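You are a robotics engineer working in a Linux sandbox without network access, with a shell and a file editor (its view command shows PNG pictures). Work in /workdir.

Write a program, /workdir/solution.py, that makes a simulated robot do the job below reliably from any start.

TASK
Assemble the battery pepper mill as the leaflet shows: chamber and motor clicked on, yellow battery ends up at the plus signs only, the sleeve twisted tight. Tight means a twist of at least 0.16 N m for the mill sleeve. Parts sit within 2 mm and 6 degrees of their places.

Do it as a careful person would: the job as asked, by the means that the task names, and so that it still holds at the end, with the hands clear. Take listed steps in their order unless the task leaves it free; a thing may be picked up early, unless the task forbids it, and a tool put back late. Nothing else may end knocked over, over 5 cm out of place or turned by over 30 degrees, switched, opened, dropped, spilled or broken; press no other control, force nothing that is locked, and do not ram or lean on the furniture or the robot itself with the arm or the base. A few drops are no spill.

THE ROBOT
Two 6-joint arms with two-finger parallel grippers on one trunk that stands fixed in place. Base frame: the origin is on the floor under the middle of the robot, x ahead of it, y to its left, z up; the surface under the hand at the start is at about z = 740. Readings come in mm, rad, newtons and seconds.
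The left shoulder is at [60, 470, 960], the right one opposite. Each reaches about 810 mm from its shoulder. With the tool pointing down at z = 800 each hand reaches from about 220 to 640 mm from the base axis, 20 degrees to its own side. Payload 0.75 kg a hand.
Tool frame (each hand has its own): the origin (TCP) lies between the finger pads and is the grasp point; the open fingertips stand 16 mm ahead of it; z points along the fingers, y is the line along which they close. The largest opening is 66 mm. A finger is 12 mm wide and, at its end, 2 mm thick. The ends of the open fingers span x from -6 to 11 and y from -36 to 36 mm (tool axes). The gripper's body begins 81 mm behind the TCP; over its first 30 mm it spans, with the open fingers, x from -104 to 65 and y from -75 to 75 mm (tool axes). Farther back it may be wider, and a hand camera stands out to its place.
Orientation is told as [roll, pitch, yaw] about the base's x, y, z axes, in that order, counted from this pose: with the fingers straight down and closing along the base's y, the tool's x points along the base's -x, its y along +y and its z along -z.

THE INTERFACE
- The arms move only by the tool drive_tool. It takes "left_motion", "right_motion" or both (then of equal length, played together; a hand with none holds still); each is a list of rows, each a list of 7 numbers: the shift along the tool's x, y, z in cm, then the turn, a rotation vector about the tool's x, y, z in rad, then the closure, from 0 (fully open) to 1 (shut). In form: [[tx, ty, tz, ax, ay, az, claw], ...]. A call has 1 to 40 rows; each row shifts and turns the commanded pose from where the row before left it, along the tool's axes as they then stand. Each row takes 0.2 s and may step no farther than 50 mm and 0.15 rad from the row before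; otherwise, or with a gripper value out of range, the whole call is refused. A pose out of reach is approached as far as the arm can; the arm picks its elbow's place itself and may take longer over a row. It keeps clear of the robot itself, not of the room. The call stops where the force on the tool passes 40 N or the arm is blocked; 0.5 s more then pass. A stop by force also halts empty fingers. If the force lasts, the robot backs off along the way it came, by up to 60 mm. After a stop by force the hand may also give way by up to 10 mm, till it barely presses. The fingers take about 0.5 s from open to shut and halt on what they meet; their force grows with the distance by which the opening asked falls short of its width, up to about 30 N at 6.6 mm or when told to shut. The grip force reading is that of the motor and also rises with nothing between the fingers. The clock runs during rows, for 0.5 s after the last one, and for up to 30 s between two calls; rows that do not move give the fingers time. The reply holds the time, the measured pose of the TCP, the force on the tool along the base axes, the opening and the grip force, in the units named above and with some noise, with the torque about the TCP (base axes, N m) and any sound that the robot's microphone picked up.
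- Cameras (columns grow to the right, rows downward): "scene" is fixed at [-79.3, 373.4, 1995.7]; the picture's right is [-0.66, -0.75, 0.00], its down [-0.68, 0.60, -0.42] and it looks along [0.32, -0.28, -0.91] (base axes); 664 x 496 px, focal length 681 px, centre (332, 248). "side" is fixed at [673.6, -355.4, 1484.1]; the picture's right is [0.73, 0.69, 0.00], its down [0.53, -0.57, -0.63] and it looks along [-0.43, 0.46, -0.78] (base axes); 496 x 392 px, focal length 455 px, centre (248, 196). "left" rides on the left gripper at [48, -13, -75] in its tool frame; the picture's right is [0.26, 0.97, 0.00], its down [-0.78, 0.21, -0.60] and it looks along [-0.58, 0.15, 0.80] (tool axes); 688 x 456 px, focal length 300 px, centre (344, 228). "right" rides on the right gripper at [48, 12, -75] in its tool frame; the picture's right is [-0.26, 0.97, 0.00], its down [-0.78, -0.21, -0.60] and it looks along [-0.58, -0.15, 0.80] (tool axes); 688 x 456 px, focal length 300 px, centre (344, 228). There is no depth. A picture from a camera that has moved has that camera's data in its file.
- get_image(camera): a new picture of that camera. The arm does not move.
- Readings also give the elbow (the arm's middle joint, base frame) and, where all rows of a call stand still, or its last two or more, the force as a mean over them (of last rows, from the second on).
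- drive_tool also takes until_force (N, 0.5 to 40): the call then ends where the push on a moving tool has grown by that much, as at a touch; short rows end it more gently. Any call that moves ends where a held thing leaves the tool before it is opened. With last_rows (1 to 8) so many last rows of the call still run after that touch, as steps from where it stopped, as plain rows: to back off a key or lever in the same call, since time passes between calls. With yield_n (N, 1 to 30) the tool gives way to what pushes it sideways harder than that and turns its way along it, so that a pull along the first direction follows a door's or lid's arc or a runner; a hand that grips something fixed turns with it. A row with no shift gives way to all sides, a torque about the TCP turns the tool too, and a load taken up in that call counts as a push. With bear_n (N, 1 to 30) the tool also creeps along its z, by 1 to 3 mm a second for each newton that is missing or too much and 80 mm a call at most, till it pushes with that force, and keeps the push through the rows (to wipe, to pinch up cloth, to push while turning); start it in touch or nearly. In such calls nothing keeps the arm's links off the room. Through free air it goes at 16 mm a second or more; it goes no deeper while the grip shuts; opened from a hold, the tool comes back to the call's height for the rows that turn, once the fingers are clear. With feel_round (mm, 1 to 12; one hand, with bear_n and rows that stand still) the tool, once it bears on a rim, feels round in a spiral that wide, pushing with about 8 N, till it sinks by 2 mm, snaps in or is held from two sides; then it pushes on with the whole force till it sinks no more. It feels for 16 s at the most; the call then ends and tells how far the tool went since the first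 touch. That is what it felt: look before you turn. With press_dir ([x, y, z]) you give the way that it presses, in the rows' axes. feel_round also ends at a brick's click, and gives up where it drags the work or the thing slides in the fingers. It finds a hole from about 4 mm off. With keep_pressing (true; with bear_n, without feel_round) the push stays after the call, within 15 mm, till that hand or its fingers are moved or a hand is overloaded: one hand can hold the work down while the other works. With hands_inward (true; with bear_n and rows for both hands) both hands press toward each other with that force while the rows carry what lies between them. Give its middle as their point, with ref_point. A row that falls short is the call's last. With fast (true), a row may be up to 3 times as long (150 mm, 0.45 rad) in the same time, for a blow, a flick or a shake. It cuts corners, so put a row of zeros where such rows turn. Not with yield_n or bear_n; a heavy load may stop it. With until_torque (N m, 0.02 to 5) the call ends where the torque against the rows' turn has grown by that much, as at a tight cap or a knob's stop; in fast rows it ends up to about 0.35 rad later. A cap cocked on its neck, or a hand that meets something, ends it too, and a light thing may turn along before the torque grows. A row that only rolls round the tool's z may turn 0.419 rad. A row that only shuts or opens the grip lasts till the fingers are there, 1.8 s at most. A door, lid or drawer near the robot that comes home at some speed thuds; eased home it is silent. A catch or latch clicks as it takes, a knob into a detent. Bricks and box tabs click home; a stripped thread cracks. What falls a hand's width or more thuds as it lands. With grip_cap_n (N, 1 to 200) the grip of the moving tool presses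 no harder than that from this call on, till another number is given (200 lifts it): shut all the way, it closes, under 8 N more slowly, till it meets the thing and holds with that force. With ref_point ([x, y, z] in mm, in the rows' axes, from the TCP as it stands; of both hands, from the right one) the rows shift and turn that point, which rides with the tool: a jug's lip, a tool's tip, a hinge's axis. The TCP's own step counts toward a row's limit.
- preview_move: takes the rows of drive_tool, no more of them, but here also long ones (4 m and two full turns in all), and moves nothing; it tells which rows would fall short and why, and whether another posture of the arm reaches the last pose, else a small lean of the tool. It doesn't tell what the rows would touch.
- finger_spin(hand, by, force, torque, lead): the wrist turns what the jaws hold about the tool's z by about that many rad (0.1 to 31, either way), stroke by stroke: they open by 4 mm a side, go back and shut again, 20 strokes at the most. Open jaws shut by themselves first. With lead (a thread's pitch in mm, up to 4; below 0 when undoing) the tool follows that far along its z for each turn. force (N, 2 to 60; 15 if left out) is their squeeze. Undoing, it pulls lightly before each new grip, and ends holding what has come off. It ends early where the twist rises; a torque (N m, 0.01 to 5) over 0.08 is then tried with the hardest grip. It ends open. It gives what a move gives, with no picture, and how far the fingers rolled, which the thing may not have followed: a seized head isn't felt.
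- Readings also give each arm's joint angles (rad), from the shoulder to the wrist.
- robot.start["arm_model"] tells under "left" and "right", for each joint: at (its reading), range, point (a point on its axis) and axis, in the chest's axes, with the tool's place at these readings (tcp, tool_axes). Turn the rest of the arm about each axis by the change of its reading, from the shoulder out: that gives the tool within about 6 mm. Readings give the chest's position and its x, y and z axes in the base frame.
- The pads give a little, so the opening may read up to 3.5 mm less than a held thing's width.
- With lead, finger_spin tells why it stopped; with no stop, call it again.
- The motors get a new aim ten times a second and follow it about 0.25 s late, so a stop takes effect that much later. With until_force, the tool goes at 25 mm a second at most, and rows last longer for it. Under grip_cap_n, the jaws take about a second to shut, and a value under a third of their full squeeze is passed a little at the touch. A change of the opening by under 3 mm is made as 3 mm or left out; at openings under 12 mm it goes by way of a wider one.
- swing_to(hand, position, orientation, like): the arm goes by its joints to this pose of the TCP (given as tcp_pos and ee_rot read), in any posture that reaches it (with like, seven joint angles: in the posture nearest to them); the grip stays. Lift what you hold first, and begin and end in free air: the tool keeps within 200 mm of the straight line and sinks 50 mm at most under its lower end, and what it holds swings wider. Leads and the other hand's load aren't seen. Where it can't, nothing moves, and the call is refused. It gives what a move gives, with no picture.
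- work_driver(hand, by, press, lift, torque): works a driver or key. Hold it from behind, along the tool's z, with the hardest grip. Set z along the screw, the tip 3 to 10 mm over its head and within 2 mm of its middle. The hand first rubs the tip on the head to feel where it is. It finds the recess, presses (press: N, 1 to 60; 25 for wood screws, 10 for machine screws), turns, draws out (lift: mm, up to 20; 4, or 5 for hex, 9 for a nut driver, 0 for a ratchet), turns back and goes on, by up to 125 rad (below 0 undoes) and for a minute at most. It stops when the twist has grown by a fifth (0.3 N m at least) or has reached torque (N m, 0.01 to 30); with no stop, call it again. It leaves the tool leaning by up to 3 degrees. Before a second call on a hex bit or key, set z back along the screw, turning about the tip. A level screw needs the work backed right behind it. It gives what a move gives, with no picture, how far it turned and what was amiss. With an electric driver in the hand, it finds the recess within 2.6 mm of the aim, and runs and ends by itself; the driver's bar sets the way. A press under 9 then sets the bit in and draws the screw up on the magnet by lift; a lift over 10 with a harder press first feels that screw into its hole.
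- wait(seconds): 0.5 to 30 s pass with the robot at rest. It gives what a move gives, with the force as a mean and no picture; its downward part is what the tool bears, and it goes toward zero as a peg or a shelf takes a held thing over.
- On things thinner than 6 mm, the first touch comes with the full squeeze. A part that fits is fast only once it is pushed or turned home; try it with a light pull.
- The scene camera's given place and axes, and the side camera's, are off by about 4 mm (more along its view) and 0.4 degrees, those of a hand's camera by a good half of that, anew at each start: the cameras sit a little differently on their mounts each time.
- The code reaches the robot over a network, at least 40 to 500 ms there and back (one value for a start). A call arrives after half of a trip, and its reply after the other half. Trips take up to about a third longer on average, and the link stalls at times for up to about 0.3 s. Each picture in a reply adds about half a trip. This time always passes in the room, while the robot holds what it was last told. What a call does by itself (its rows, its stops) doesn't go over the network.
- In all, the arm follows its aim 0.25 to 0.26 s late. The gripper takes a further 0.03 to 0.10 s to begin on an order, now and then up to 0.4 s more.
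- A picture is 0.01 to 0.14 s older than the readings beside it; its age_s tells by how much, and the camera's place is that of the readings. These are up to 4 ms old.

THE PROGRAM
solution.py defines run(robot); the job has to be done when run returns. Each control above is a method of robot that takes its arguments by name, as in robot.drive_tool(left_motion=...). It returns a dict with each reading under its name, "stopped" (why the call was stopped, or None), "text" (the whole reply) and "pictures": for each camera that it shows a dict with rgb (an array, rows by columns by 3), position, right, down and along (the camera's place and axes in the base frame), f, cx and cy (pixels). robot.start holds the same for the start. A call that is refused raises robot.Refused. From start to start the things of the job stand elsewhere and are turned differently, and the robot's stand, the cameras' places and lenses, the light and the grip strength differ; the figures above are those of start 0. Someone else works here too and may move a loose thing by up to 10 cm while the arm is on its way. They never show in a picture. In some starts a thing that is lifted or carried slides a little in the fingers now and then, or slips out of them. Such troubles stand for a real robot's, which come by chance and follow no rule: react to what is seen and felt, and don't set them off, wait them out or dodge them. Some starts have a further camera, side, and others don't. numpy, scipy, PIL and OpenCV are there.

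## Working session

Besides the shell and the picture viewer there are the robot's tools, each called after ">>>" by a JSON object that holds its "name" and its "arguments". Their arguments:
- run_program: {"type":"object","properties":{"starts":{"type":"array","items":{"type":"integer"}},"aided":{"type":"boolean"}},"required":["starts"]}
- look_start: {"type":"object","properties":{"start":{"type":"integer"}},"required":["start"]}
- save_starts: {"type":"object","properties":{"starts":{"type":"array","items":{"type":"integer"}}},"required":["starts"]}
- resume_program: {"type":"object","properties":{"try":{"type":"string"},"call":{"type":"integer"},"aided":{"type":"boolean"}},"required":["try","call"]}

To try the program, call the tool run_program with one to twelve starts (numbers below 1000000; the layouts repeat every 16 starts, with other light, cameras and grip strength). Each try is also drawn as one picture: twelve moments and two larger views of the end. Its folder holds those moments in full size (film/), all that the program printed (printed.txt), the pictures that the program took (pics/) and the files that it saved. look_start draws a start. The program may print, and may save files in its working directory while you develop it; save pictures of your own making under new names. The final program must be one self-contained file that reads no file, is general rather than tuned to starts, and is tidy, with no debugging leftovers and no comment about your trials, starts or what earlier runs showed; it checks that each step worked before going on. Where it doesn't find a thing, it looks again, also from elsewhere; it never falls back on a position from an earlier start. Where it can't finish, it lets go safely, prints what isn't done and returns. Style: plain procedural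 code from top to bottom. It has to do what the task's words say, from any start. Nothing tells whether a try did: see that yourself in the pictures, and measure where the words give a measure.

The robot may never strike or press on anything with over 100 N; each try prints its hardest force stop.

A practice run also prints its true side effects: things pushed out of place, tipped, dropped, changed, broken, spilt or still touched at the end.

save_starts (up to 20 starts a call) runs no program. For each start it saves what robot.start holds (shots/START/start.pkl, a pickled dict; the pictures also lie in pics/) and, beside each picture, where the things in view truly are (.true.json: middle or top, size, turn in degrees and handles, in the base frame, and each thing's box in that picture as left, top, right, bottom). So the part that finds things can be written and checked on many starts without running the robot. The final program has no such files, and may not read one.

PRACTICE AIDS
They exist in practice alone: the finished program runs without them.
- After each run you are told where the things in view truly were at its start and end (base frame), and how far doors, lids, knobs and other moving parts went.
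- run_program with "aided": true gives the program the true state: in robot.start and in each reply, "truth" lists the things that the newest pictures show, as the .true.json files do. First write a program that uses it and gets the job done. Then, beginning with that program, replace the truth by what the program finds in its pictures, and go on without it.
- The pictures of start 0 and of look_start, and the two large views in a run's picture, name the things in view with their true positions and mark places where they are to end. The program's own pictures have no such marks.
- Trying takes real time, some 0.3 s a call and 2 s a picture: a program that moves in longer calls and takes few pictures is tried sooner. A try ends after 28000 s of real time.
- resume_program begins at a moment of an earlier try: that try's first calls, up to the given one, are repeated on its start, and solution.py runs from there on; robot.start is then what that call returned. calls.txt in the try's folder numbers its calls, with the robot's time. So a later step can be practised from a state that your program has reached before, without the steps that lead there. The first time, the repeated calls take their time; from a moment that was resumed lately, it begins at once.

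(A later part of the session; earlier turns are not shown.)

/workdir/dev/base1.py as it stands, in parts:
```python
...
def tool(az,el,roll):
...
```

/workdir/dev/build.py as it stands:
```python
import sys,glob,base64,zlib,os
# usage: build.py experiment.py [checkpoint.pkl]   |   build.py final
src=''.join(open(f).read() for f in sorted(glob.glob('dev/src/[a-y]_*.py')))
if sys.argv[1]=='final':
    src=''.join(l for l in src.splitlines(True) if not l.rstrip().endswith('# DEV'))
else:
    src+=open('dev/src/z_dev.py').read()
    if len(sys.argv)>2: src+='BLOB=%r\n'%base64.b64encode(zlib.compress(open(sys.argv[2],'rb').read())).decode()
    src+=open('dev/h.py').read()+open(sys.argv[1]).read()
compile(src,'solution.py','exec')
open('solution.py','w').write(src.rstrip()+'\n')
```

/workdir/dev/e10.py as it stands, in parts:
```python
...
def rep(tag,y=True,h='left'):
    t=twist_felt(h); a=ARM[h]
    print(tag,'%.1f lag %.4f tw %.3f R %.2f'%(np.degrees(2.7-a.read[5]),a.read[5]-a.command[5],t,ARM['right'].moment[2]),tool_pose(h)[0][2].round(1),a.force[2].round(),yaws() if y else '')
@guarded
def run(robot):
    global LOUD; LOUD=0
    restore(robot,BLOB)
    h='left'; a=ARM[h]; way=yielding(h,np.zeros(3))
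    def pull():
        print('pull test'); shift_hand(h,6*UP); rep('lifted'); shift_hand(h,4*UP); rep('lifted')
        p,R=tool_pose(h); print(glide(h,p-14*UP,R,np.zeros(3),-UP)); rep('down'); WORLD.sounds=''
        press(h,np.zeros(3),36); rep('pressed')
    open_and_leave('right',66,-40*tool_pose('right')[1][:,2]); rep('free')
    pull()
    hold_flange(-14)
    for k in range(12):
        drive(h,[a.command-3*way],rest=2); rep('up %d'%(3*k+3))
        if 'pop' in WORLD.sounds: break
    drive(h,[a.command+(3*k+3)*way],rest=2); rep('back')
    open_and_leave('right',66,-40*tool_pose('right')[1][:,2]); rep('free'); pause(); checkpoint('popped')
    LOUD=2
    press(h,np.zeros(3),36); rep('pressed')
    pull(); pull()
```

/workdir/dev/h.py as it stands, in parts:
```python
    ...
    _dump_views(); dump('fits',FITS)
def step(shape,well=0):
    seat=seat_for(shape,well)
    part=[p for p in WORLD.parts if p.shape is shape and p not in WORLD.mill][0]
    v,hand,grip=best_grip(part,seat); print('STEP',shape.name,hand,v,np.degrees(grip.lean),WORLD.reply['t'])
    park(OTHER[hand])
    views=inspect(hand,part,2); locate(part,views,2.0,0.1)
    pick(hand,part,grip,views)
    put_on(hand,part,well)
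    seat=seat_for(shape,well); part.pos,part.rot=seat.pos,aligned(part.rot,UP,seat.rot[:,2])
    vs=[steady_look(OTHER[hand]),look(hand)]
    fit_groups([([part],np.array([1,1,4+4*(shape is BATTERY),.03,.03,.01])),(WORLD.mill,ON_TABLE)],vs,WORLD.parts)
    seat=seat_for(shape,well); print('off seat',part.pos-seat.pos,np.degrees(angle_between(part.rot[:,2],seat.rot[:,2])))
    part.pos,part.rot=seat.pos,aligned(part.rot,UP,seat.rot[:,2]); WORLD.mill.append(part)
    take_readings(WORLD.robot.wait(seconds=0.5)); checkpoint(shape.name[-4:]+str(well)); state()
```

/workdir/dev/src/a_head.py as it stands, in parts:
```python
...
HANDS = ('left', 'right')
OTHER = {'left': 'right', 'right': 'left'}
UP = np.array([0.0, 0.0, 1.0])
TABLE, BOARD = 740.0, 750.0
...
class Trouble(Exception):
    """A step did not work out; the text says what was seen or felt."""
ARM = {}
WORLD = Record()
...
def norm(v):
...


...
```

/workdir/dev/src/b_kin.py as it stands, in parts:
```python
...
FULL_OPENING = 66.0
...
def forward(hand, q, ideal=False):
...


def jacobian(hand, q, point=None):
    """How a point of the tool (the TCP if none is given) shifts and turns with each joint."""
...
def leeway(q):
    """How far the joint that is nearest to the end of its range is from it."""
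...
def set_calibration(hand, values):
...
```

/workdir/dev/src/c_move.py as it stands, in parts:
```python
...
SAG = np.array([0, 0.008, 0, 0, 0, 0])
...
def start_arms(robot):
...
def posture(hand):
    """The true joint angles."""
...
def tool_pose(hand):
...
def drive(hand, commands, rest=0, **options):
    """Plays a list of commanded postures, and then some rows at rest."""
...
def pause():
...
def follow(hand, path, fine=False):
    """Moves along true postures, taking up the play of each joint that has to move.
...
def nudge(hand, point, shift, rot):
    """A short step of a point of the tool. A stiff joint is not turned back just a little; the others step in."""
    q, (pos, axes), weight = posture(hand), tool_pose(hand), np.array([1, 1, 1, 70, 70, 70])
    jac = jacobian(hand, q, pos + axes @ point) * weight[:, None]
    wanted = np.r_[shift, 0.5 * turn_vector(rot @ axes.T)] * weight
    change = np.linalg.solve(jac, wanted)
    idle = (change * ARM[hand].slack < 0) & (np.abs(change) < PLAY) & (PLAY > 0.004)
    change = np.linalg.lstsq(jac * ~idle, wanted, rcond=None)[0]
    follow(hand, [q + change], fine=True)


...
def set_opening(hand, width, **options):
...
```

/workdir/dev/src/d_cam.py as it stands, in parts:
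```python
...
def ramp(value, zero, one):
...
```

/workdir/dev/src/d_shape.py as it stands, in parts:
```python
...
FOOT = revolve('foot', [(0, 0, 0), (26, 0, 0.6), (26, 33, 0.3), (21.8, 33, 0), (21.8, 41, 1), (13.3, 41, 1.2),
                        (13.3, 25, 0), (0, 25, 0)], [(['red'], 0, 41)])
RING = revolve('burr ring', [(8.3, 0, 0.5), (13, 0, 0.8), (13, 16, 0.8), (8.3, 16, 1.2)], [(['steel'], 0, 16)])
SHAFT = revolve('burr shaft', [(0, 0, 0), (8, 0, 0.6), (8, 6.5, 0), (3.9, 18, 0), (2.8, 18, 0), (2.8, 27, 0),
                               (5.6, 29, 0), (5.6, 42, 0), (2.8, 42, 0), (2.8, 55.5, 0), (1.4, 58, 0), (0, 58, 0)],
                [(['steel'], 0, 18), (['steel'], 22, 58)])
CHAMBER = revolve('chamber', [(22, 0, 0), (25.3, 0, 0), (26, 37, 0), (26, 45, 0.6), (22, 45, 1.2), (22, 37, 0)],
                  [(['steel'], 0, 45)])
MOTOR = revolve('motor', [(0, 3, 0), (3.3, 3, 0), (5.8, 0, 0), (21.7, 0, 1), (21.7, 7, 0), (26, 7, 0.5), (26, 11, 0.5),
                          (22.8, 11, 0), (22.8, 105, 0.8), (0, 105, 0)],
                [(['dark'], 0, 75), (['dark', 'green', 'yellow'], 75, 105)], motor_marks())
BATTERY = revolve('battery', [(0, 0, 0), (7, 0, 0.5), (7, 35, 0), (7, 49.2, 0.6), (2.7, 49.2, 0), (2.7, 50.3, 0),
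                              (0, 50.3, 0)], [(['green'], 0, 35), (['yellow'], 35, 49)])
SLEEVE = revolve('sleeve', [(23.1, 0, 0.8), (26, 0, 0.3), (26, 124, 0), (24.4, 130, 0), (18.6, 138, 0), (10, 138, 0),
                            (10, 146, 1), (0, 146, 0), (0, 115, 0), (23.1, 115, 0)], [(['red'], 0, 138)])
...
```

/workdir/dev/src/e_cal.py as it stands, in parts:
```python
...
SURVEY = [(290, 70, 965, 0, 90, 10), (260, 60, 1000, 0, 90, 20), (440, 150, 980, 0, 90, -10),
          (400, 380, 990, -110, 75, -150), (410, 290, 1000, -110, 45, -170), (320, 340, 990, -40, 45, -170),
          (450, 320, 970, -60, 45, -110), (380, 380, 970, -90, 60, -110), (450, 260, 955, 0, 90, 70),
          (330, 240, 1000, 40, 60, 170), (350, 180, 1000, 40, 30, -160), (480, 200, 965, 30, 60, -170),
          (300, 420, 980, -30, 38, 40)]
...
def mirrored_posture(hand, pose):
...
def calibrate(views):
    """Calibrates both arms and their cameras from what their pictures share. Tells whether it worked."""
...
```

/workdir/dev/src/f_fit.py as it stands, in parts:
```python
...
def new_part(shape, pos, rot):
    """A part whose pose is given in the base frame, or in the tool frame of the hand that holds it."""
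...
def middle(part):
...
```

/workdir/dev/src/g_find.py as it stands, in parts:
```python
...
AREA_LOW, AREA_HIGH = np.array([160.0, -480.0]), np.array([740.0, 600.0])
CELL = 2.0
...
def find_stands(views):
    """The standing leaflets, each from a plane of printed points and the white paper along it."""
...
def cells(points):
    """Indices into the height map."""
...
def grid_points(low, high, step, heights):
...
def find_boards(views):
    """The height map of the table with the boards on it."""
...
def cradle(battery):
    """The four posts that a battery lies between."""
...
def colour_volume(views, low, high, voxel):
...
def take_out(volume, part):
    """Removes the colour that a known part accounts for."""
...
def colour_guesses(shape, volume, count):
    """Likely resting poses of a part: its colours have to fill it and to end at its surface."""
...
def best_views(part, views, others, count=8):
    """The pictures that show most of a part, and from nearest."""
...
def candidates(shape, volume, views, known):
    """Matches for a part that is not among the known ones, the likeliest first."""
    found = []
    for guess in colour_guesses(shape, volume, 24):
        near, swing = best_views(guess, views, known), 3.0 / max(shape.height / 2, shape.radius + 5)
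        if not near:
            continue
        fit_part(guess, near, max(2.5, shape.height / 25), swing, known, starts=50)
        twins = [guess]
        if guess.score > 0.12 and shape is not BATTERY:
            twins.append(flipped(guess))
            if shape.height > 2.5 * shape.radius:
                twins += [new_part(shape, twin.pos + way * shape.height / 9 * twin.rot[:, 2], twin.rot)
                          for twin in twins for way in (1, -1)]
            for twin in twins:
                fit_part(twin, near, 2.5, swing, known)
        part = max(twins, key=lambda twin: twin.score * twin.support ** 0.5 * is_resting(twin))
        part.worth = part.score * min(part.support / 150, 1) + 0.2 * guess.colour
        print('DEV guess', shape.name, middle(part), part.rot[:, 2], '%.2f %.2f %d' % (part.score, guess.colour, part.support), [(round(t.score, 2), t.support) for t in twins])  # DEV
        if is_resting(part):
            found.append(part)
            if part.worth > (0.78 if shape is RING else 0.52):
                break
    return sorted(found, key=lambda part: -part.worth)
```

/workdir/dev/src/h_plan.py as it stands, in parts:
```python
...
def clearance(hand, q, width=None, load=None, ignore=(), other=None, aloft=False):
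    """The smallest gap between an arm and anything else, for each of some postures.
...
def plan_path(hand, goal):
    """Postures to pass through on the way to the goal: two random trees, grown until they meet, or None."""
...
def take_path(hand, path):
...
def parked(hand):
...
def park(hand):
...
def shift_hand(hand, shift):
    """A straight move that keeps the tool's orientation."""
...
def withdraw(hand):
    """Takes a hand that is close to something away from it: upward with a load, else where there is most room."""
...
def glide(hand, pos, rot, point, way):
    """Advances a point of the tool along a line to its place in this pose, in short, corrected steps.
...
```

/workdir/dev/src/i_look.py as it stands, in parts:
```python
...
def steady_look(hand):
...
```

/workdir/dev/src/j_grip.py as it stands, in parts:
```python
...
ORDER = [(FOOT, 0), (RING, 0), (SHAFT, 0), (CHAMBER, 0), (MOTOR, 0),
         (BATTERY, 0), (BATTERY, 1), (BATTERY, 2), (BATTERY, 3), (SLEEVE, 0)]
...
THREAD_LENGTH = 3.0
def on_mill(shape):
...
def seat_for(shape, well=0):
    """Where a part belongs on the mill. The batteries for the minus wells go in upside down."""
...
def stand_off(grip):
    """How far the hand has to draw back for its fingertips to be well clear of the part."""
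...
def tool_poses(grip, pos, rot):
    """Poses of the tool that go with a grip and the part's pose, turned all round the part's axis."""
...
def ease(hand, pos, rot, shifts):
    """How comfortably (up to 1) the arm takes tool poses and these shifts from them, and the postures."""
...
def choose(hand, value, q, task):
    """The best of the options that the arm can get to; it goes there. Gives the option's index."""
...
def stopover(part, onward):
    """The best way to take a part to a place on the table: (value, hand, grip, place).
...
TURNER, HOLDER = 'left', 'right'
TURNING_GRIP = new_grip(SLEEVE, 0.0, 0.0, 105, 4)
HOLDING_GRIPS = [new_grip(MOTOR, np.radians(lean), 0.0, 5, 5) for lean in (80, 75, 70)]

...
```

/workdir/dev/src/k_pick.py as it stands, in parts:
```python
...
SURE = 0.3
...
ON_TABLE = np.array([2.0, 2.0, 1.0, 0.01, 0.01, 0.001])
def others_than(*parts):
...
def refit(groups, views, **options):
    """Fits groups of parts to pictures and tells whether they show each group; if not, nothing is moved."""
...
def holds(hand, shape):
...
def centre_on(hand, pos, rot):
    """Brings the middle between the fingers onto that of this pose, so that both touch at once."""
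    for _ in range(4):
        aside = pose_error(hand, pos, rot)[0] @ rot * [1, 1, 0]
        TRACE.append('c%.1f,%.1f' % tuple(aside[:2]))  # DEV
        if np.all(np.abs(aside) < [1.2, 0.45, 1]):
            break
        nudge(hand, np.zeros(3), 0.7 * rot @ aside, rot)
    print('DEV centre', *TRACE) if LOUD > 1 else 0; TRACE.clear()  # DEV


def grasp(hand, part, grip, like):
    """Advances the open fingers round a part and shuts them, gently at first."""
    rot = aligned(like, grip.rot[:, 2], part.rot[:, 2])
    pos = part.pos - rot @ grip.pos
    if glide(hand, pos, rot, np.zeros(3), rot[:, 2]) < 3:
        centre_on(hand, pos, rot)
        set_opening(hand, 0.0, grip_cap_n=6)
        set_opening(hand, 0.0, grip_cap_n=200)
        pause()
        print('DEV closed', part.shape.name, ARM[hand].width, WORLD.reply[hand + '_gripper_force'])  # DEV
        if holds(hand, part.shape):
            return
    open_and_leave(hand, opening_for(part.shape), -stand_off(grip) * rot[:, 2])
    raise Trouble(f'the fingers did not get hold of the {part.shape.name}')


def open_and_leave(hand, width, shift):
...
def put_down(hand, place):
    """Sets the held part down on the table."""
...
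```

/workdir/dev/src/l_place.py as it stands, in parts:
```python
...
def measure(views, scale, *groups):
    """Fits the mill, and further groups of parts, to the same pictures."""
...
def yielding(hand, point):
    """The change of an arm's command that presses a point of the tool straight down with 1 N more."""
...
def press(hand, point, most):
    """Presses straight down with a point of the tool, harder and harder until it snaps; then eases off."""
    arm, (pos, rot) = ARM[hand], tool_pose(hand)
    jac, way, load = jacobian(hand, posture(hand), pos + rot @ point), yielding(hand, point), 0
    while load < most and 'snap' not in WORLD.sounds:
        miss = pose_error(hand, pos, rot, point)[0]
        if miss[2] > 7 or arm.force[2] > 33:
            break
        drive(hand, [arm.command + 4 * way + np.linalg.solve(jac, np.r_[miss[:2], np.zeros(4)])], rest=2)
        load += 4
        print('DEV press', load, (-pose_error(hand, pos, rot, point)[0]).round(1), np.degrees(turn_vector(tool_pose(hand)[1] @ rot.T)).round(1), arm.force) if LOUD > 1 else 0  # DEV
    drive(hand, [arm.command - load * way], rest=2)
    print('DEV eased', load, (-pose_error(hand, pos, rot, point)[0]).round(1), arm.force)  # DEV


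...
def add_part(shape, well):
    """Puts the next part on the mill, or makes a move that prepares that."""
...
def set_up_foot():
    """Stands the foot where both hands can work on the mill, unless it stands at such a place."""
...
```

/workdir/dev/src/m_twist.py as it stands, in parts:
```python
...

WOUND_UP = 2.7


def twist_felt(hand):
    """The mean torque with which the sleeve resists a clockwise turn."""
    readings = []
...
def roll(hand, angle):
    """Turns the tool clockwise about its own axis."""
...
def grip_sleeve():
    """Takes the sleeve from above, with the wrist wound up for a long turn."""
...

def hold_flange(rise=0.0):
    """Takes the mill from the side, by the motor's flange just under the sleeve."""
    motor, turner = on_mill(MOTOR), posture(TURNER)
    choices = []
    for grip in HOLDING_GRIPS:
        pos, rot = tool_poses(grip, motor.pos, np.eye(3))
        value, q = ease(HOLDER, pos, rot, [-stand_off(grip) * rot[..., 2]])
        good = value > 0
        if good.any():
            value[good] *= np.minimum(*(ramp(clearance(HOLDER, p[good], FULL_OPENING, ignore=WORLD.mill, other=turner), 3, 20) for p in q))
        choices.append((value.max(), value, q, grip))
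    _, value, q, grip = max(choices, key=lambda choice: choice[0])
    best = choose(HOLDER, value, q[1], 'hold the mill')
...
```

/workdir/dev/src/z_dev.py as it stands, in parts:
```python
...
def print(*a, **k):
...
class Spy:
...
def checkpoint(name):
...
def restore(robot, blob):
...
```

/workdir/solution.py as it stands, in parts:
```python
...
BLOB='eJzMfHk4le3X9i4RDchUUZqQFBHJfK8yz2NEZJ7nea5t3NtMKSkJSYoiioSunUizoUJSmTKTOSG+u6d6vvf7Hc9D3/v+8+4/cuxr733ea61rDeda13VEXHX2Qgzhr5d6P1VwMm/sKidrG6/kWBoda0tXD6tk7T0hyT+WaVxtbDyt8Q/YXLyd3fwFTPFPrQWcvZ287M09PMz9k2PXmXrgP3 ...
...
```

```bash
cd /workdir; python3 - <<'EOF'
def sub(f,a,b):
    s=open(f).read(); assert s.count(a)==1,(f,a,s.count(a)); open(f,'w').write(s.replace(a,b))
f='dev/src/l_place.py'
sub(f,"    jac, way, load = jacobian(hand, posture(hand), pos + rot @ point), yielding(hand, point), 0\n",
"    jac, way = jacobian(hand, posture(hand), pos + rot @ point), yielding(hand, point)\n    lag, load = arm.command - arm.read, 0\n")
sub(f,"    drive(hand, [arm.command - load * way], rest=2)\n","    drive(hand, [arm.read + lag + 2 * way], rest=2)\n")
s=open('dev/e10.py').read(); i=s.index('    def pull')
open('dev/e10.py','w').write(s[:i]+'''    def pull():
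        print('pull test'); shift_hand(h,5*UP); rep('lifted')
        p,R=tool_pose(h); print(glide(h,p-8*UP,R,np.zeros(3),-UP)); rep('down'); WORLD.sounds=''
        press(h,np.zeros(3),28); rep('pressed')
    drive(h,[a.command+3*way],rest=2)
    for rise in (0,0.7,-3.5,1.3,-4.5):
        open_and_leave('right',66,-40*tool_pose('right')[1][:,2]); hold_flange(rise); print('RISE',tool_pose('right')[0]-WORLD.mill[0].pos); rep('held')
        if 'pop' in WORLD.sounds: break
        roll(h,0.3); roll(h,-0.03)
        if 'pop' in WORLD.sounds: break
    open_and_leave('right',66,-40*tool_pose('right')[1][:,2]); rep('free'); pause(); checkpoint('popped')
    LOUD=2
    press(h,np.zeros(3),28); rep('pressed')
    pull(); pull()
''')
EOF
python3 dev/build.py dev/e10.py runs/028_start0/ck_tight.pkl
```

```text
(no output)
```

>>> {"name": "resume_program", "arguments": {"try": "028_start0", "call": 1001, "aided": true}}

```text
start 0: the program ran to its end; ended at 1314 s after 191 calls; force stops 0; side effects: mill head is still touched; picture: runs/030_start0/film.png
truly, at the start (base frame, mm): mill foot middle [371.0, 133.0, 760.0], turned -82.0 degrees; burr ring middle [425.0, 332.0, 758.0], turned 138.0 degrees; burr shaft middle [440.0, 98.0, 769.0], turned -61.0 degrees; battery middle [305.0, -5.0, 757.0], turned -95.0 degrees; battery middle [301.0, -51.0, 757.0], turned -95.0 degrees; battery middle [296.0, -97.0, 757.0], turned -95.0 degrees; battery middle [292.0, -143.0, 757.0], turned -95.0 degrees; pepper chamber middle [394.0, 264.0, 772.0], turned -75.0 degrees; motor unit middle [269.0, 162.0, 764.0], turned 60.0 degrees; mill sleeve middle [430.0, -88.0, 776.0], turned -155.0 degrees; grinder parts board middle [343.0, 349.0, 745.0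], turned -109.0 degrees; battery parts board middle [348.0, -78.0, 749.0], turned -95.0 degrees; leaflet middle [635.0, 142.0, 873.0], turned -87.0 degrees; milk chocolate middle [295.0, -355.0, 748.0], turned -87.0 degrees; mint chocolate middle [220.0, -355.0, 748.0], turned -93.0 degrees; marshmallow pack middle [380.0, -352.0, 752.0], turned -94.0 degrees
truly, at the end (base frame, mm): mill foot middle [368.0, 139.0, 761.0], turned -132.0 degrees; burr ring middle [368.0, 139.0, 774.0], turned 48.0 degrees; burr shaft middle [368.0, 138.0, 795.0], turned -110.0 degrees; pepper chamber middle [369.0, 139.0, 797.0], turned -137.0 degrees; motor unit middle [370.0, 138.0, 865.0], turned 25.0 degrees; mill sleeve middle [370.0, 137.0, 897.0], turned -75.0 degrees; battery parts board middle [348.0, -80.0, 749.0], turned -95.0 degrees; grinder parts board middle [343.0, 349.0, 745.0], turned -109.0 degrees; leaflet middle [635.0, 142.0, 873.0], turned -87.0 degrees
truly, parts that move: brown pizza box left side turns from 90 (shut) to 0 (open) degrees: 0 at the start, 0 to 0 on the way, 0 at the end; brown pizza box left front ear turns from 90 (shut) to 0 (open) degrees: -0 at the start, -0 to -0 on the way, -0 at the end
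```

```bash
cd /workdir; cat runs/030_start0/log.txt | cut -c1-200
```

```text
DEV closed chamber 49.6 28.4
RISE [-1.78 -2.13 80.32]
held 244.6 lag 0.0062 tw 0.000 R -0.06 930.1 8.0 ch -112 mo 71 sl -29 rel 180 z 760 796 865 896
DEV closed chamber 49.6 28.5
RISE [-2.66 -3.43 78.98]
held 260.5 lag -0.0005 tw -0.041 R -0.02 930.1 8.0 ch -121 mo 56 sl -44 rel 180 z 760 796 865 896
DEV closed chamber 48.7 27.8
RISE [-3.71 -3.28 74.71]
held 276.0 lag -0.0022 tw -0.078 R -0.01 929.9 9.0 ch -130 mo 41 sl -59 rel 180 z 760 796 865 896
   #1106 drive_tool {}: heard: pop
free 291.4 lag 0.0003 tw 0.038 R 0.05 929.7 8.0 ch -136 mo 25 sl -75 rel 180 z 760 797 865 896
CHECKPOINT popped call 1116 t 1239.1
DEV press 4 [-0.3 -0.3 -0.1] [ 0.  -0.2  0. ] [ 4.6 -4.6 15.2]
DEV press 8 [-0.1 -0.1 -0.1] [-0.  -0.1 -0.1] [-1.9  0.6 13. ]
DEV press 12 [-0.1  0.  -0.2] [-0.  -0.1 -0.1] [ 2.9 -3.4 20.6]
DEV press 16 [ 0.3 -0.1 -0.4] [-0.  -0.3 -0.1] [ 3.5 -4.7 27.6]
DEV press 20 [ 0.3 -0.1 -0.5] [-0.  -0.3  0.1] [ 0.9 -1.8 29.5]
DEV press 24 [ 0.5 -0.2 -0.6] [ 0.  -0.3  0.1] [ 5.7 -5.7 32.3]
DEV press 28 [ 0.3  0.1 -1. ] [ 0.  -0.2  0.1] [ 1.1 -3.3 33.7]
DEV eased 28 [ 0.4  0.3 -0.8] [-5.8  4.5  5.7]
pressed 291.3 lag -0.0017 tw 0.006 R 0.05 928.9 5.0 ch -137 mo 25 sl -75 rel 180 z 760 797 865 896
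pull test
lifted 291.3 lag -0.0015 tw -0.006 R -0.01 931.9 -6.0 ch -137 mo 25 sl -75 rel 180 z 761 797 867 899
DEV glide 8.0(0.0,0.0|-6) 8.2(0.1,2.2|-4) 8.3(0.1,4.3|-4) 8.5(0.2,6.6|-4) 8.4(0.6,8.6|-3) 8.4(0.7,10.7|-4) 8.5(0.7,12.9|-3)
8.494054006404667
down 291.1 lag 0.0024 tw -0.006 R -0.01 932.5 -4.0 ch -137 mo 25 sl -75 rel 180 z 760 797 868 900
DEV press 4 [ 0.1  0.2 -0.1] [ 0.1  0.1 -0.1] [ 3.9 -3.9  0.3]
DEV press 8 [-0.3  0.1 -0.5] [ 0.1  0.1 -0.1] [ 3.9 -3.5  2.2]
DEV press 12 [-0.7  0.6 -2.3] [ 0.2  0.1 -0.1] [-1.9  0.5  1.9]
DEV press 16 [-0.6  0.6 -2.5] [ 0.2  0.1 -0.1] [-5.8  5.4  5. ]
DEV press 20 [-0.5  0.5 -2.7] [ 0.2  0.2 -0.1] [-3.2  3.3 12.8]
DEV press 24 [-0.5  0.4 -2.8] [ 0.2  0.2 -0.1] [-3.6  2.7 16. ]
   #1155 drive_tool {}: heard: snap
DEV press 28 [ 0.1  0.3 -4. ] [ 0.3  0.4 -0. ] [-8.   8.3 16.2]
DEV eased 28 [ 0.1  0.3 -3.6] [ 6.2 -7.   2.9]
pressed 291.3 lag 0.0011 tw -0.013 R 0.03 929.0 0.0 ch -137 mo 25 sl -75 rel 180 z 761 797 865 896
pull test
lifted 291.2 lag 0.0024 tw 0.026 R 0.02 932.1 -8.0 ch -137 mo 25 sl -75 rel 180 z 764 800 868 899
DEV glide 8.0(0.0,0.0|-8) 8.7(0.2,2.7|-8) 9.0(0.2,5.2|-7) 9.2(0.2,7.6|-7) 9.4(0.4,10.1|-5) 9.6(0.4,12.7|-5)
9.59179115421125
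down 291.1 lag 0.0038 tw 0.002 R 0.01 934.9 -5.0 ch -137 mo 25 sl -75 rel 180 z 766 802 870 902
DEV press 4 [-0.1 -0.4  0.1] [-0.1  0.1  0. ] [ 1.2 -1.9 -3.9]
DEV press 8 [-0.4  0.4 -0.9] [ 0.1  0.1 -0. ] [ 5.9 -5.1  0.4]
DEV press 12 [-0.6  0.8 -2.2] [ 0.1  0.1 -0. ] [-0.3  0.8 -1. ]
DEV press 16 [-0.8  1.1 -5.4] [ 0.5  0.4 -0. ] [-4.3  3.9 -0.4]
DEV press 20 [-0.7  1.  -5.6] [ 0.5  0.5 -0. ] [-9.   8.4  2. ]
DEV press 24 [-0.2  0.6 -5.8] [ 0.7  0.5 -0. ] [-8.1  9.   8.4]
DEV press 28 [ 0.1  0.3 -5.8] [ 0.8  0.6 -0. ] [-5.6  5.7 14.1]
DEV eased 28 [ 0.2  0.2 -5.4] [ 3.6 -3.6 -0.9]
pressed 291.2 lag 0.0021 tw 0.023 R -0.01 930.0 -3.0 ch -137 mo 25 sl -75 rel 180 z 761 797 865 897
```

```bash
cd /workdir
python3 - <<'EOF'
def sub(f,a,b):
    s=open(f).read(); assert s.count(a)==1,(f,a,s.count(a)); open(f,'w').write(s.replace(a,b))
sub('dev/src/c_move.py','''    """A short step of a point of the tool. A stiff joint is not turned back just a little; the others step in."""''',
'''    """A short step of a point of the tool. A stiff joint is not turned back a little if the others can step in."""''')
sub('dev/src/c_move.py','''    change = np.linalg.lstsq(jac * ~idle, wanted, rcond=None)[0]
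    follow(hand, [q + change], fine=True)''','''    instead = np.linalg.lstsq(jac * ~idle, wanted, rcond=None)[0]
    will_do = norm(jac[:3] @ instead - shift) < max(0.5, 0.45 * norm(shift))
    follow(hand, [q + (instead if will_do else change)], fine=True)''')
f='dev/src/j_grip.py'
sub(f,"np.radians(lean), 0.0, 5, 5) for lean","np.radians(lean), 0.0, 3, 5) for lean")
sub('dev/src/k_pick.py','''    set_opening(hand, 0.0, grip_cap_n=6)''','''    set_opening(hand, 0.0, grip_cap_n=6)''')
sub('dev/src/k_pick.py',"[1.2, 0.45, 1]","[0.9, 0.45, 1]")
s=open('dev/src/m_twist.py').read(); i=s.index('def hold_flange')
s=s[:i]+'''def hold_flange(rise):
    """Takes the mill from the side by the motor's flange, since the motor can turn in the chamber. Gives the grip."""
    motor, choices = on_mill(MOTOR), []
    for grip in HOLDING_GRIPS:
        pos, rot = tool_poses(grip, motor.pos, np.eye(3))
        value, q = ease(HOLDER, pos, rot, [-stand_off(grip) * rot[..., 2]])
        good = value > 0
        for postures in q[:, good] if good.any() else ():
            value[good] *= ramp(clearance(HOLDER, postures, FULL_OPENING, ignore=WORLD.mill), 3, 20) ** 0.5
        choices.append((value, q, grip))
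    value, q, grip = max(choices, key=lambda choice: choice[0].max())
    set_opening(HOLDER, FULL_OPENING)
    best = choose(HOLDER, value, q[1], 'hold the mill')
    measure([steady_look(HOLDER)], 1.0)
    grasp(HOLDER, new_part(CHAMBER, motor.pos + rise * UP, motor.rot), grip, forward(HOLDER, q[0, best])[1])
    print('DEV holder', (tool_pose(HOLDER)[0] + 5 * tool_pose(HOLDER)[1][:, 2] - WORLD.mill[0].pos).round(1), value.max())  # DEV
    return grip


def click_on_again():
    """Draws the sleeve and the motor up a little and presses them down until the motor snaps in."""
    pos, rot = tool_pose(TURNER)
    glide(TURNER, pos + 4.5 * UP, rot, np.zeros(3), UP)
    WORLD.sounds = ''
    glide(TURNER, pos, rot, np.zeros(3), -UP)
    press(TURNER, np.zeros(3), 40)
    WORLD.motor_loose = 'snap' not in WORLD.sounds


def tighten():
    """Runs the sleeve down its thread, then twists it tight against the other hand, pressing down meanwhile."""
    arm, sleeve = ARM[TURNER], on_mill(SLEEVE)
    park(HOLDER)
    grip_sleeve()
    idle, lag, way = twist_felt(TURNER), arm.command - arm.read, yielding(TURNER, np.zeros(3))
    WORLD.sounds = ''
    if not WORLD.tight:
        drive(TURNER, [arm.command + 7 * way])
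        for _ in range(4 * (not WORLD.twists)):
            roll(TURNER, 0.78)
        sleeve.pos = seat_for(SLEEVE).pos - THREAD_LENGTH * UP
        drive(TURNER, [arm.command + 12 * way])
        grip = hold_flange(HOLDING_RISES[WORLD.twists % len(HOLDING_RISES)])
        WORLD.twists += 1
        felt = [0.0]
        while len(felt) < 20 and felt[-1] < ENOUGH_TWIST:
            roll(TURNER, 0.075)
            felt.append(twist_felt(TURNER) - idle)
        print('DEV twist', round(idle, 2), np.array(felt), arm.force, WORLD.sounds)  # DEV
        WORLD.tight = np.mean(sorted(felt)[-2:]) > TIGHT_TWIST
        WORLD.motor_loose |= 'pop' in WORLD.sounds
        roll(TURNER, -felt[-1] / 12)
        open_and_leave(HOLDER, FULL_OPENING, -stand_off(grip) * tool_pose(HOLDER)[1][:, 2])
        drive(TURNER, [arm.read + lag], rest=2)
    if WORLD.motor_loose:
        click_on_again()
    open_and_leave(TURNER, FULL_OPENING, stand_off(TURNING_GRIP) * UP)


'''
s=s.replace("WOUND_UP = 2.7\n","""WOUND_UP = 2.7
# Torques in N m: what has to be felt, with a margin over the 0.16 asked for, and where the turn ends early.
TIGHT_TWIST, ENOUGH_TWIST = 0.21, 0.55
HOLDING_RISES = (0.0, 1.5, 4.5)
""")
open('dev/src/m_twist.py','w').write(s)
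EOF
cat > dev/src/n_search.py <<'EOF'
# ---------------------------------------------------------------- searching the table

WANTED = [SLEEVE, FOOT, MOTOR, BATTERY, BATTERY, BATTERY, BATTERY, RING, CHAMBER, SHAFT]


def missing():
    """The shapes of the parts whose places are not known, the most telling ones first."""
    shapes = list(WANTED)
    for part in WORLD.parts:
        shapes.remove(part.shape)
    return shapes


def survey():
    """Pictures of the table from both hands. Each further survey is taken from somewhat other places."""
    rng, views = np.random.default_rng(WORLD.surveys), []
    scatter = np.array([25, 25, 0, 10, 3, 10]) * (WORLD.surveys > 0)
    WORLD.surveys += 1
    for hand in HANDS:
        park(OTHER[hand])
        if not ARM[hand].held:
            set_opening(hand, FULL_OPENING)
        for pose in rng.normal(SURVEY, scatter):
            for rise in (0, 40, 80, 120):
                q = mirrored_posture(hand, pose + [0, 0, rise, 0, 0, 0])
                path = leeway(q) > 0.02 and clearance(hand, q, load=ARM[hand].held)[0] > 25 and plan_path(hand, q)
                if path:
                    take_path(hand, path)
                    views.append(steady_look(hand))
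                    break
        park(hand)
    return views


def find_mill(views, volume):
    """Fits the mill to a survey: where it was, or else wherever something as red as its foot stands."""
    foot = WORLD.mill[0]
    was = foot.pos
    for spot in [was] + [guess.pos for guess in colour_guesses(FOOT, volume, 8) if abs(guess.rot[2, 2]) > 0.9]:
        shift = (spot - foot.pos) * [1, 1, 0]
        for part in WORLD.mill:
            part.pos = part.pos + shift
        near = best_views(WORLD.mill[-1], views, others_than(*WORLD.mill))
        if refit([(WORLD.mill, ON_TABLE * 1.5)], near, starts=50):
            if max(part.score * min(part.support / 150, 1) for part in WORLD.mill) > SURE:
                return
    shift = was - foot.pos
    for part in WORLD.mill:
        part.pos = part.pos + shift
    raise Trouble('the mill is not to be seen standing on the table')


def search():
    """Looks over the table, checks that the known parts are in their places, and finds the others."""
    views = survey()
    if not WORLD.calibrated:
        if not calibrate(views):
            for hand in HANDS:
                set_calibration(hand, np.zeros(30))
            raise Trouble('the pictures do not agree well enough to calibrate the arms')
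        WORLD.calibrated = True
        find_stands(views)
        find_boards(views)
    fine, coarse = (colour_volume(views, AREA_LOW, AREA_HIGH, voxel) for voxel in (3.5, 7))
    for part in [part for part in others_than(*WORLD.mill) if not part.hand]:
        if not refit([([part], ON_TABLE)], best_views(part, views, others_than(part))):
            WORLD.parts.remove(part)
        else:
            take_out(coarse, part)
    if WORLD.mill:
        find_mill(views, coarse)
    WORLD.in_doubt = False
    for part, volume in itertools.product(WORLD.parts, (fine, coarse)):
        if not part.hand:
            take_out(volume, part)
    for shape in missing():
        found = candidates(shape, coarse if shape.radius * shape.height > 1000 and shape is not CHAMBER else fine,
                           views, WORLD.parts)
        found = [part for part in found if part.worth > 0.3 and not any(
            decoy.shape is shape and norm(middle(decoy) - middle(part)) < 12 for decoy in WORLD.decoys)]
        print('DEV found', shape.name, [(middle(p).round().tolist(), round(float(p.worth), 2)) for p in found[:2]])  # DEV
        for part in found[:1]:
            WORLD.parts.append(part)
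            take_out(fine, part)
            take_out(coarse, part)
            if shape is BATTERY and WORLD.floor[cells(middle(part))] == BOARD:
                WORLD.posts += cradle(part)
    if missing():
        raise Trouble('not to be seen: ' + ', '.join(shape.name for shape in missing()))


EOF
cat > dev/src/o_main.py <<'EOF'
# ---------------------------------------------------------------- the job

MOST_STEPS, MOST_TROUBLES = 45, 14


def left_to_do():
    todo = [f'put on the {shape.name}' for shape, _ in ORDER[max(len(WORLD.mill), 1):]]
    return todo + ['twist the sleeve tight'] * (not WORLD.tight) + ['click the motor on again'] * WORLD.motor_loose


def next_step():
    if WORLD.in_doubt or missing():
        search()
    elif not WORLD.mill:
        set_up_foot()
    elif len(WORLD.mill) < len(ORDER):
        add_part(*ORDER[len(WORLD.mill)])
    else:
        tighten()


def clear_hands():
    """Gets both hands into free air. A part that has left the fingers counts as lost."""
    for hand in (HOLDER, TURNER):
        arm = ARM[hand]
        pause()
        if arm.held and not holds(hand, arm.held.shape):
            WORLD.parts.remove(arm.held)
            arm.held = None
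        if not arm.held and arm.claw == 1:
            drive(hand, [arm.read - SAG])
            set_opening(hand, min(arm.width + 24, FULL_OPENING))
        withdraw(hand)


def set_down_all():
    for hand in HANDS:
        part = ARM[hand].held
        place = part and stopover(part, lambda place: 1.0)[3]
        if place:
            put_down(hand, place)


def attempt(action):
    """Carries out an action and tells whether it worked; if not, it prints why."""
    try:
        action()
        return True
    except (Trouble, WORLD.robot.Refused) as trouble:
        print(f'{WORLD.reply["t"]:.0f} s: {trouble}')
        return False


def run(robot):
    start_arms(robot)
    vars(WORLD).update(parts=[], mill=[], stands=[], posts=[], decoys=[], surveys=0, twists=0,
                       calibrated=False, in_doubt=False, tight=False, motor_loose=False,
                       floor=np.full(grid_points(AREA_LOW, AREA_HIGH, CELL, [TABLE]).shape[:2], TABLE))
    work()


def work():
    troubles = 0
    for _ in range(MOST_STEPS):
        if not left_to_do() or troubles > MOST_TROUBLES:
            break
        if not attempt(next_step):
            troubles += 1
            attempt(clear_hands)
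        step_done()  # DEV
    for action in (set_down_all, clear_hands, lambda: park(HOLDER), lambda: park(TURNER)):
        attempt(action)
    print('Not done: ' + ', '.join(left_to_do()) if left_to_do() else 'The mill is assembled and twisted tight.')


EOF
python3 - <<'EOF'
s=open('/workdir/dev/h.py').read(); i=s.index('def step(')
s=s[:i]+'''def step_done():
    pause(); WORLD.nstep=getattr(WORLD,'nstep',0)+1; checkpoint('%d'%WORLD.nstep); print('=== mill',len(WORLD.mill),WORLD.mill and WORLD.mill[0].pos.round(1),'cpu %.0f'%time.process_time())
_run=run
'''
open('/workdir/dev/h.py','w').write(s)
open('/workdir/dev/full.py','w').write('''@guarded
def run(robot):
    global LOUD; LOUD=2
    if 'BLOB' in globals():
        restore(robot,BLOB); work()
    else: _run(Spy(robot))
    builtins.print(left_to_do())
''')
EOF
grep -n "DEV guess" dev/src/g_find.py | cut -c1-60; sed -i "s/\[(round(t.score, 2), t.support) for t in twins\])  # DEV/[(round(t.score, 2), t.support) for t in twins]) if LOUD > 2 else 0  # DEV/" dev/src/g_find.py
python3 dev/build.py dev/full.py
cat > /tmp/t1.py <<'EOF'
exec(open('dev/load.py').read())
import pickle
class R: pass
for f in sorted(glob.glob('shots/*/start.pkl')):
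    r=R(); r.start=pickle.load(open(f,'rb')); start_arms(r)
    vars(WORLD).update(parts=[], mill=[], stands=[], posts=[],floor=np.full(grid_points(AREA_LOW, AREA_HIGH, CELL, [TABLE]).shape[:2], TABLE))
    out=[]
    def go(h,q):
        p=plan_path(h,q); out.append(len(p) if p else 0); c=clearance(h,q)[0]
        if c<25 or leeway(q)<0.02: out.append('low%.0f'%c)
        ARM[h].read=q
    print(f,[ARM[h].read.round(1).tolist() for h in HANDS],end=' ')
    go('right',parked('right'))
    for h in HANDS:
        for pose in SURVEY: go(h,mirrored_posture(h,pose))
        go(h,parked(h))
    print(''.join(map(str,out)))
EOF
python3 /tmp/t1.py | cut -c1-160 | head -40
```

```text
210:        print('DEV guess', shape.name, middle(part), par
shots/0/start.pkl [[0.7, 0.2, 1.5, -0.0, 1.5, 0.7], [1.1, 0.5, 0.9, 0.0, 1.8, 1.1]] 11111111111111111111111111111
shots/1/start.pkl [[0.6, 0.2, 1.4, 0.0, 1.6, 0.6], [1.1, 0.5, 0.8, 0.0, 1.8, 1.1]] 11111111111111111111111111111
shots/10/start.pkl [[0.5, -0.3, 1.9, -0.0, 1.5, 0.5], [1.0, 0.7, 0.8, -0.0, 1.7, 1.0]] 11111111111111111111111111111
shots/1000/start.pkl [[0.5, 0.0, 1.4, -0.0, 1.7, 0.5], [0.9, 0.5, 1.1, -0.0, 1.6, 0.9]] 11111111111111111111111111111
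shots/1001/start.pkl [[1.0, 0.2, 1.3, -0.0, 1.7, 1.0], [0.7, 0.1, 1.4, -0.0, 1.7, 0.7]] 11111111111111111111111111111
shots/11/start.pkl [[0.7, -0.1, 1.7, -0.0, 1.6, 0.7], [1.0, 0.6, 0.8, 0.0, 1.7, 1.0]] 11111111111111111111111111111
shots/12/start.pkl [[0.9, 0.2, 1.4, -0.0, 1.5, 0.9], [0.9, 0.2, 1.3, -0.0, 1.6, 0.9]] 11111111111111111111111111111
shots/123460/start.pkl [[0.7, 0.2, 1.5, -0.0, 1.5, 0.7], [1.1, 0.3, 1.1, -0.0, 1.7, 1.1]] 11111111111111111111111111111
shots/13/start.pkl [[0.9, 0.2, 1.3, -0.0, 1.6, 0.9], [0.9, 0.4, 1.2, -0.0, 1.6, 0.9]] 11111111111111111111111111111
shots/14/start.pkl [[0.7, 0.2, 1.5, -0.0, 1.4, 0.7], [0.9, 0.3, 1.3, -0.0, 1.5, 0.9]] 11111111111111111111111111111
shots/15/start.pkl [[0.7, 0.1, 1.7, -0.0, 1.4, 0.7], [1.0, 0.5, 1.1, -0.0, 1.5, 1.0]] 11111111111111111111111111111
shots/16/start.pkl [[0.5, 0.3, 1.4, 0.0, 1.5, 0.5], [0.9, 0.5, 1.0, -0.0, 1.6, 0.9]] 11111111111111111111111111111
shots/17/start.pkl [[0.3, 0.2, 1.5, -0.0, 1.5, 0.3], [0.9, 0.5, 1.0, 0.0, 1.6, 0.9]] 11111111111111111111111111111
shots/18/start.pkl [[0.9, 0.1, 1.4, -0.0, 1.7, 0.9], [1.1, 0.3, 1.0, 0.0, 1.8, 1.1]] 11111111111111111111111111111
shots/19/start.pkl [[0.4, 0.0, 1.5, -0.0, 1.7, 0.4], [1.0, 0.9, 0.5, -0.0, 1.8, 1.0]] 11111111111111111111111111111
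shots/2/start.pkl [[0.7, 0.2, 1.5, -0.0, 1.5, 0.7], [0.9, 0.3, 1.4, 0.0, 1.5, 0.9]] 11111111111111111111111111111
shots/20/start.pkl [[0.3, 0.3, 1.4, -0.0, 1.5, 0.3], [1.1, 0.4, 1.1, -0.0, 1.7, 1.1]] 11111111111111111111111111111
shots/21/start.pkl [[0.9, 0.2, 1.5, -0.0, 1.5, 0.9], [0.9, 0.4, 1.2, -0.0, 1.5, 0.9]] 11111111111111111111111111111
shots/22/start.pkl [[0.7, 0.0, 1.4, -0.0, 1.7, 0.7], [1.1, 0.3, 1.1, -0.0, 1.7, 1.1]] 11111111111111111111111111111
shots/23/start.pkl [[1.1, 0.4, 1.0, 0.0, 1.8, 1.1], [0.9, 0.2, 1.3, 0.0, 1.6, 0.9]] 11111111111111111111111111111
shots/3/start.pkl [[0.2, 0.1, 1.5, -0.0, 1.5, 0.2], [1.0, 0.6, 0.8, 0.0, 1.7, 1.0]] 11111111111111111111111111111
shots/4/start.pkl [[0.7, 0.1, 1.4, -0.0, 1.7, 0.7], [1.0, 0.6, 0.9, 0.0, 1.7, 1.0]] 11111111111111111111111111111
shots/5/start.pkl [[0.5, 0.2, 1.4, -0.0, 1.5, 0.5], [0.9, 0.4, 1.2, 0.0, 1.6, 0.9]] 11111111111111111111111111111
shots/5002/start.pkl [[0.1, -0.0, 1.8, -0.0, 1.4, 0.1], [1.0, 0.8, 0.6, -0.0, 1.7, 1.0]] 11111111111111111111111111111
shots/6/start.pkl [[0.5, 0.1, 1.5, -0.0, 1.5, 0.5], [0.9, 0.4, 1.0, -0.0, 1.7, 0.9]] 11111111111111111111111111111
shots/7/start.pkl [[0.9, 0.4, 1.2, 0.0, 1.5, 0.9], [0.7, 0.0, 1.6, 0.0, 1.5, 0.7]] 11111111111111111111111111111
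shots/70003/start.pkl [[0.2, -0.1, 1.8, -0.0, 1.4, 0.2], [1.1, 0.6, 0.8, -0.0, 1.8, 1.1]] 11111111111111111111111111111
shots/8/start.pkl [[0.3, 0.2, 1.5, 0.0, 1.4, 0.3], [0.9, 0.5, 1.0, -0.0, 1.7, 0.9]] 11111111111111111111111111111
shots/9/start.pkl [[0.9, 0.2, 1.3, -0.0, 1.6, 0.9], [1.0, 0.2, 1.3, -0.0, 1.7, 1.0]] 11111111111111111111111111111
shots/999999/start.pkl [[0.6, 0.2, 1.5, -0.0, 1.5, 0.6], [0.8, 0.6, 1.0, -0.0, 1.5, 0.8]] 11111111111111111111111111111
```

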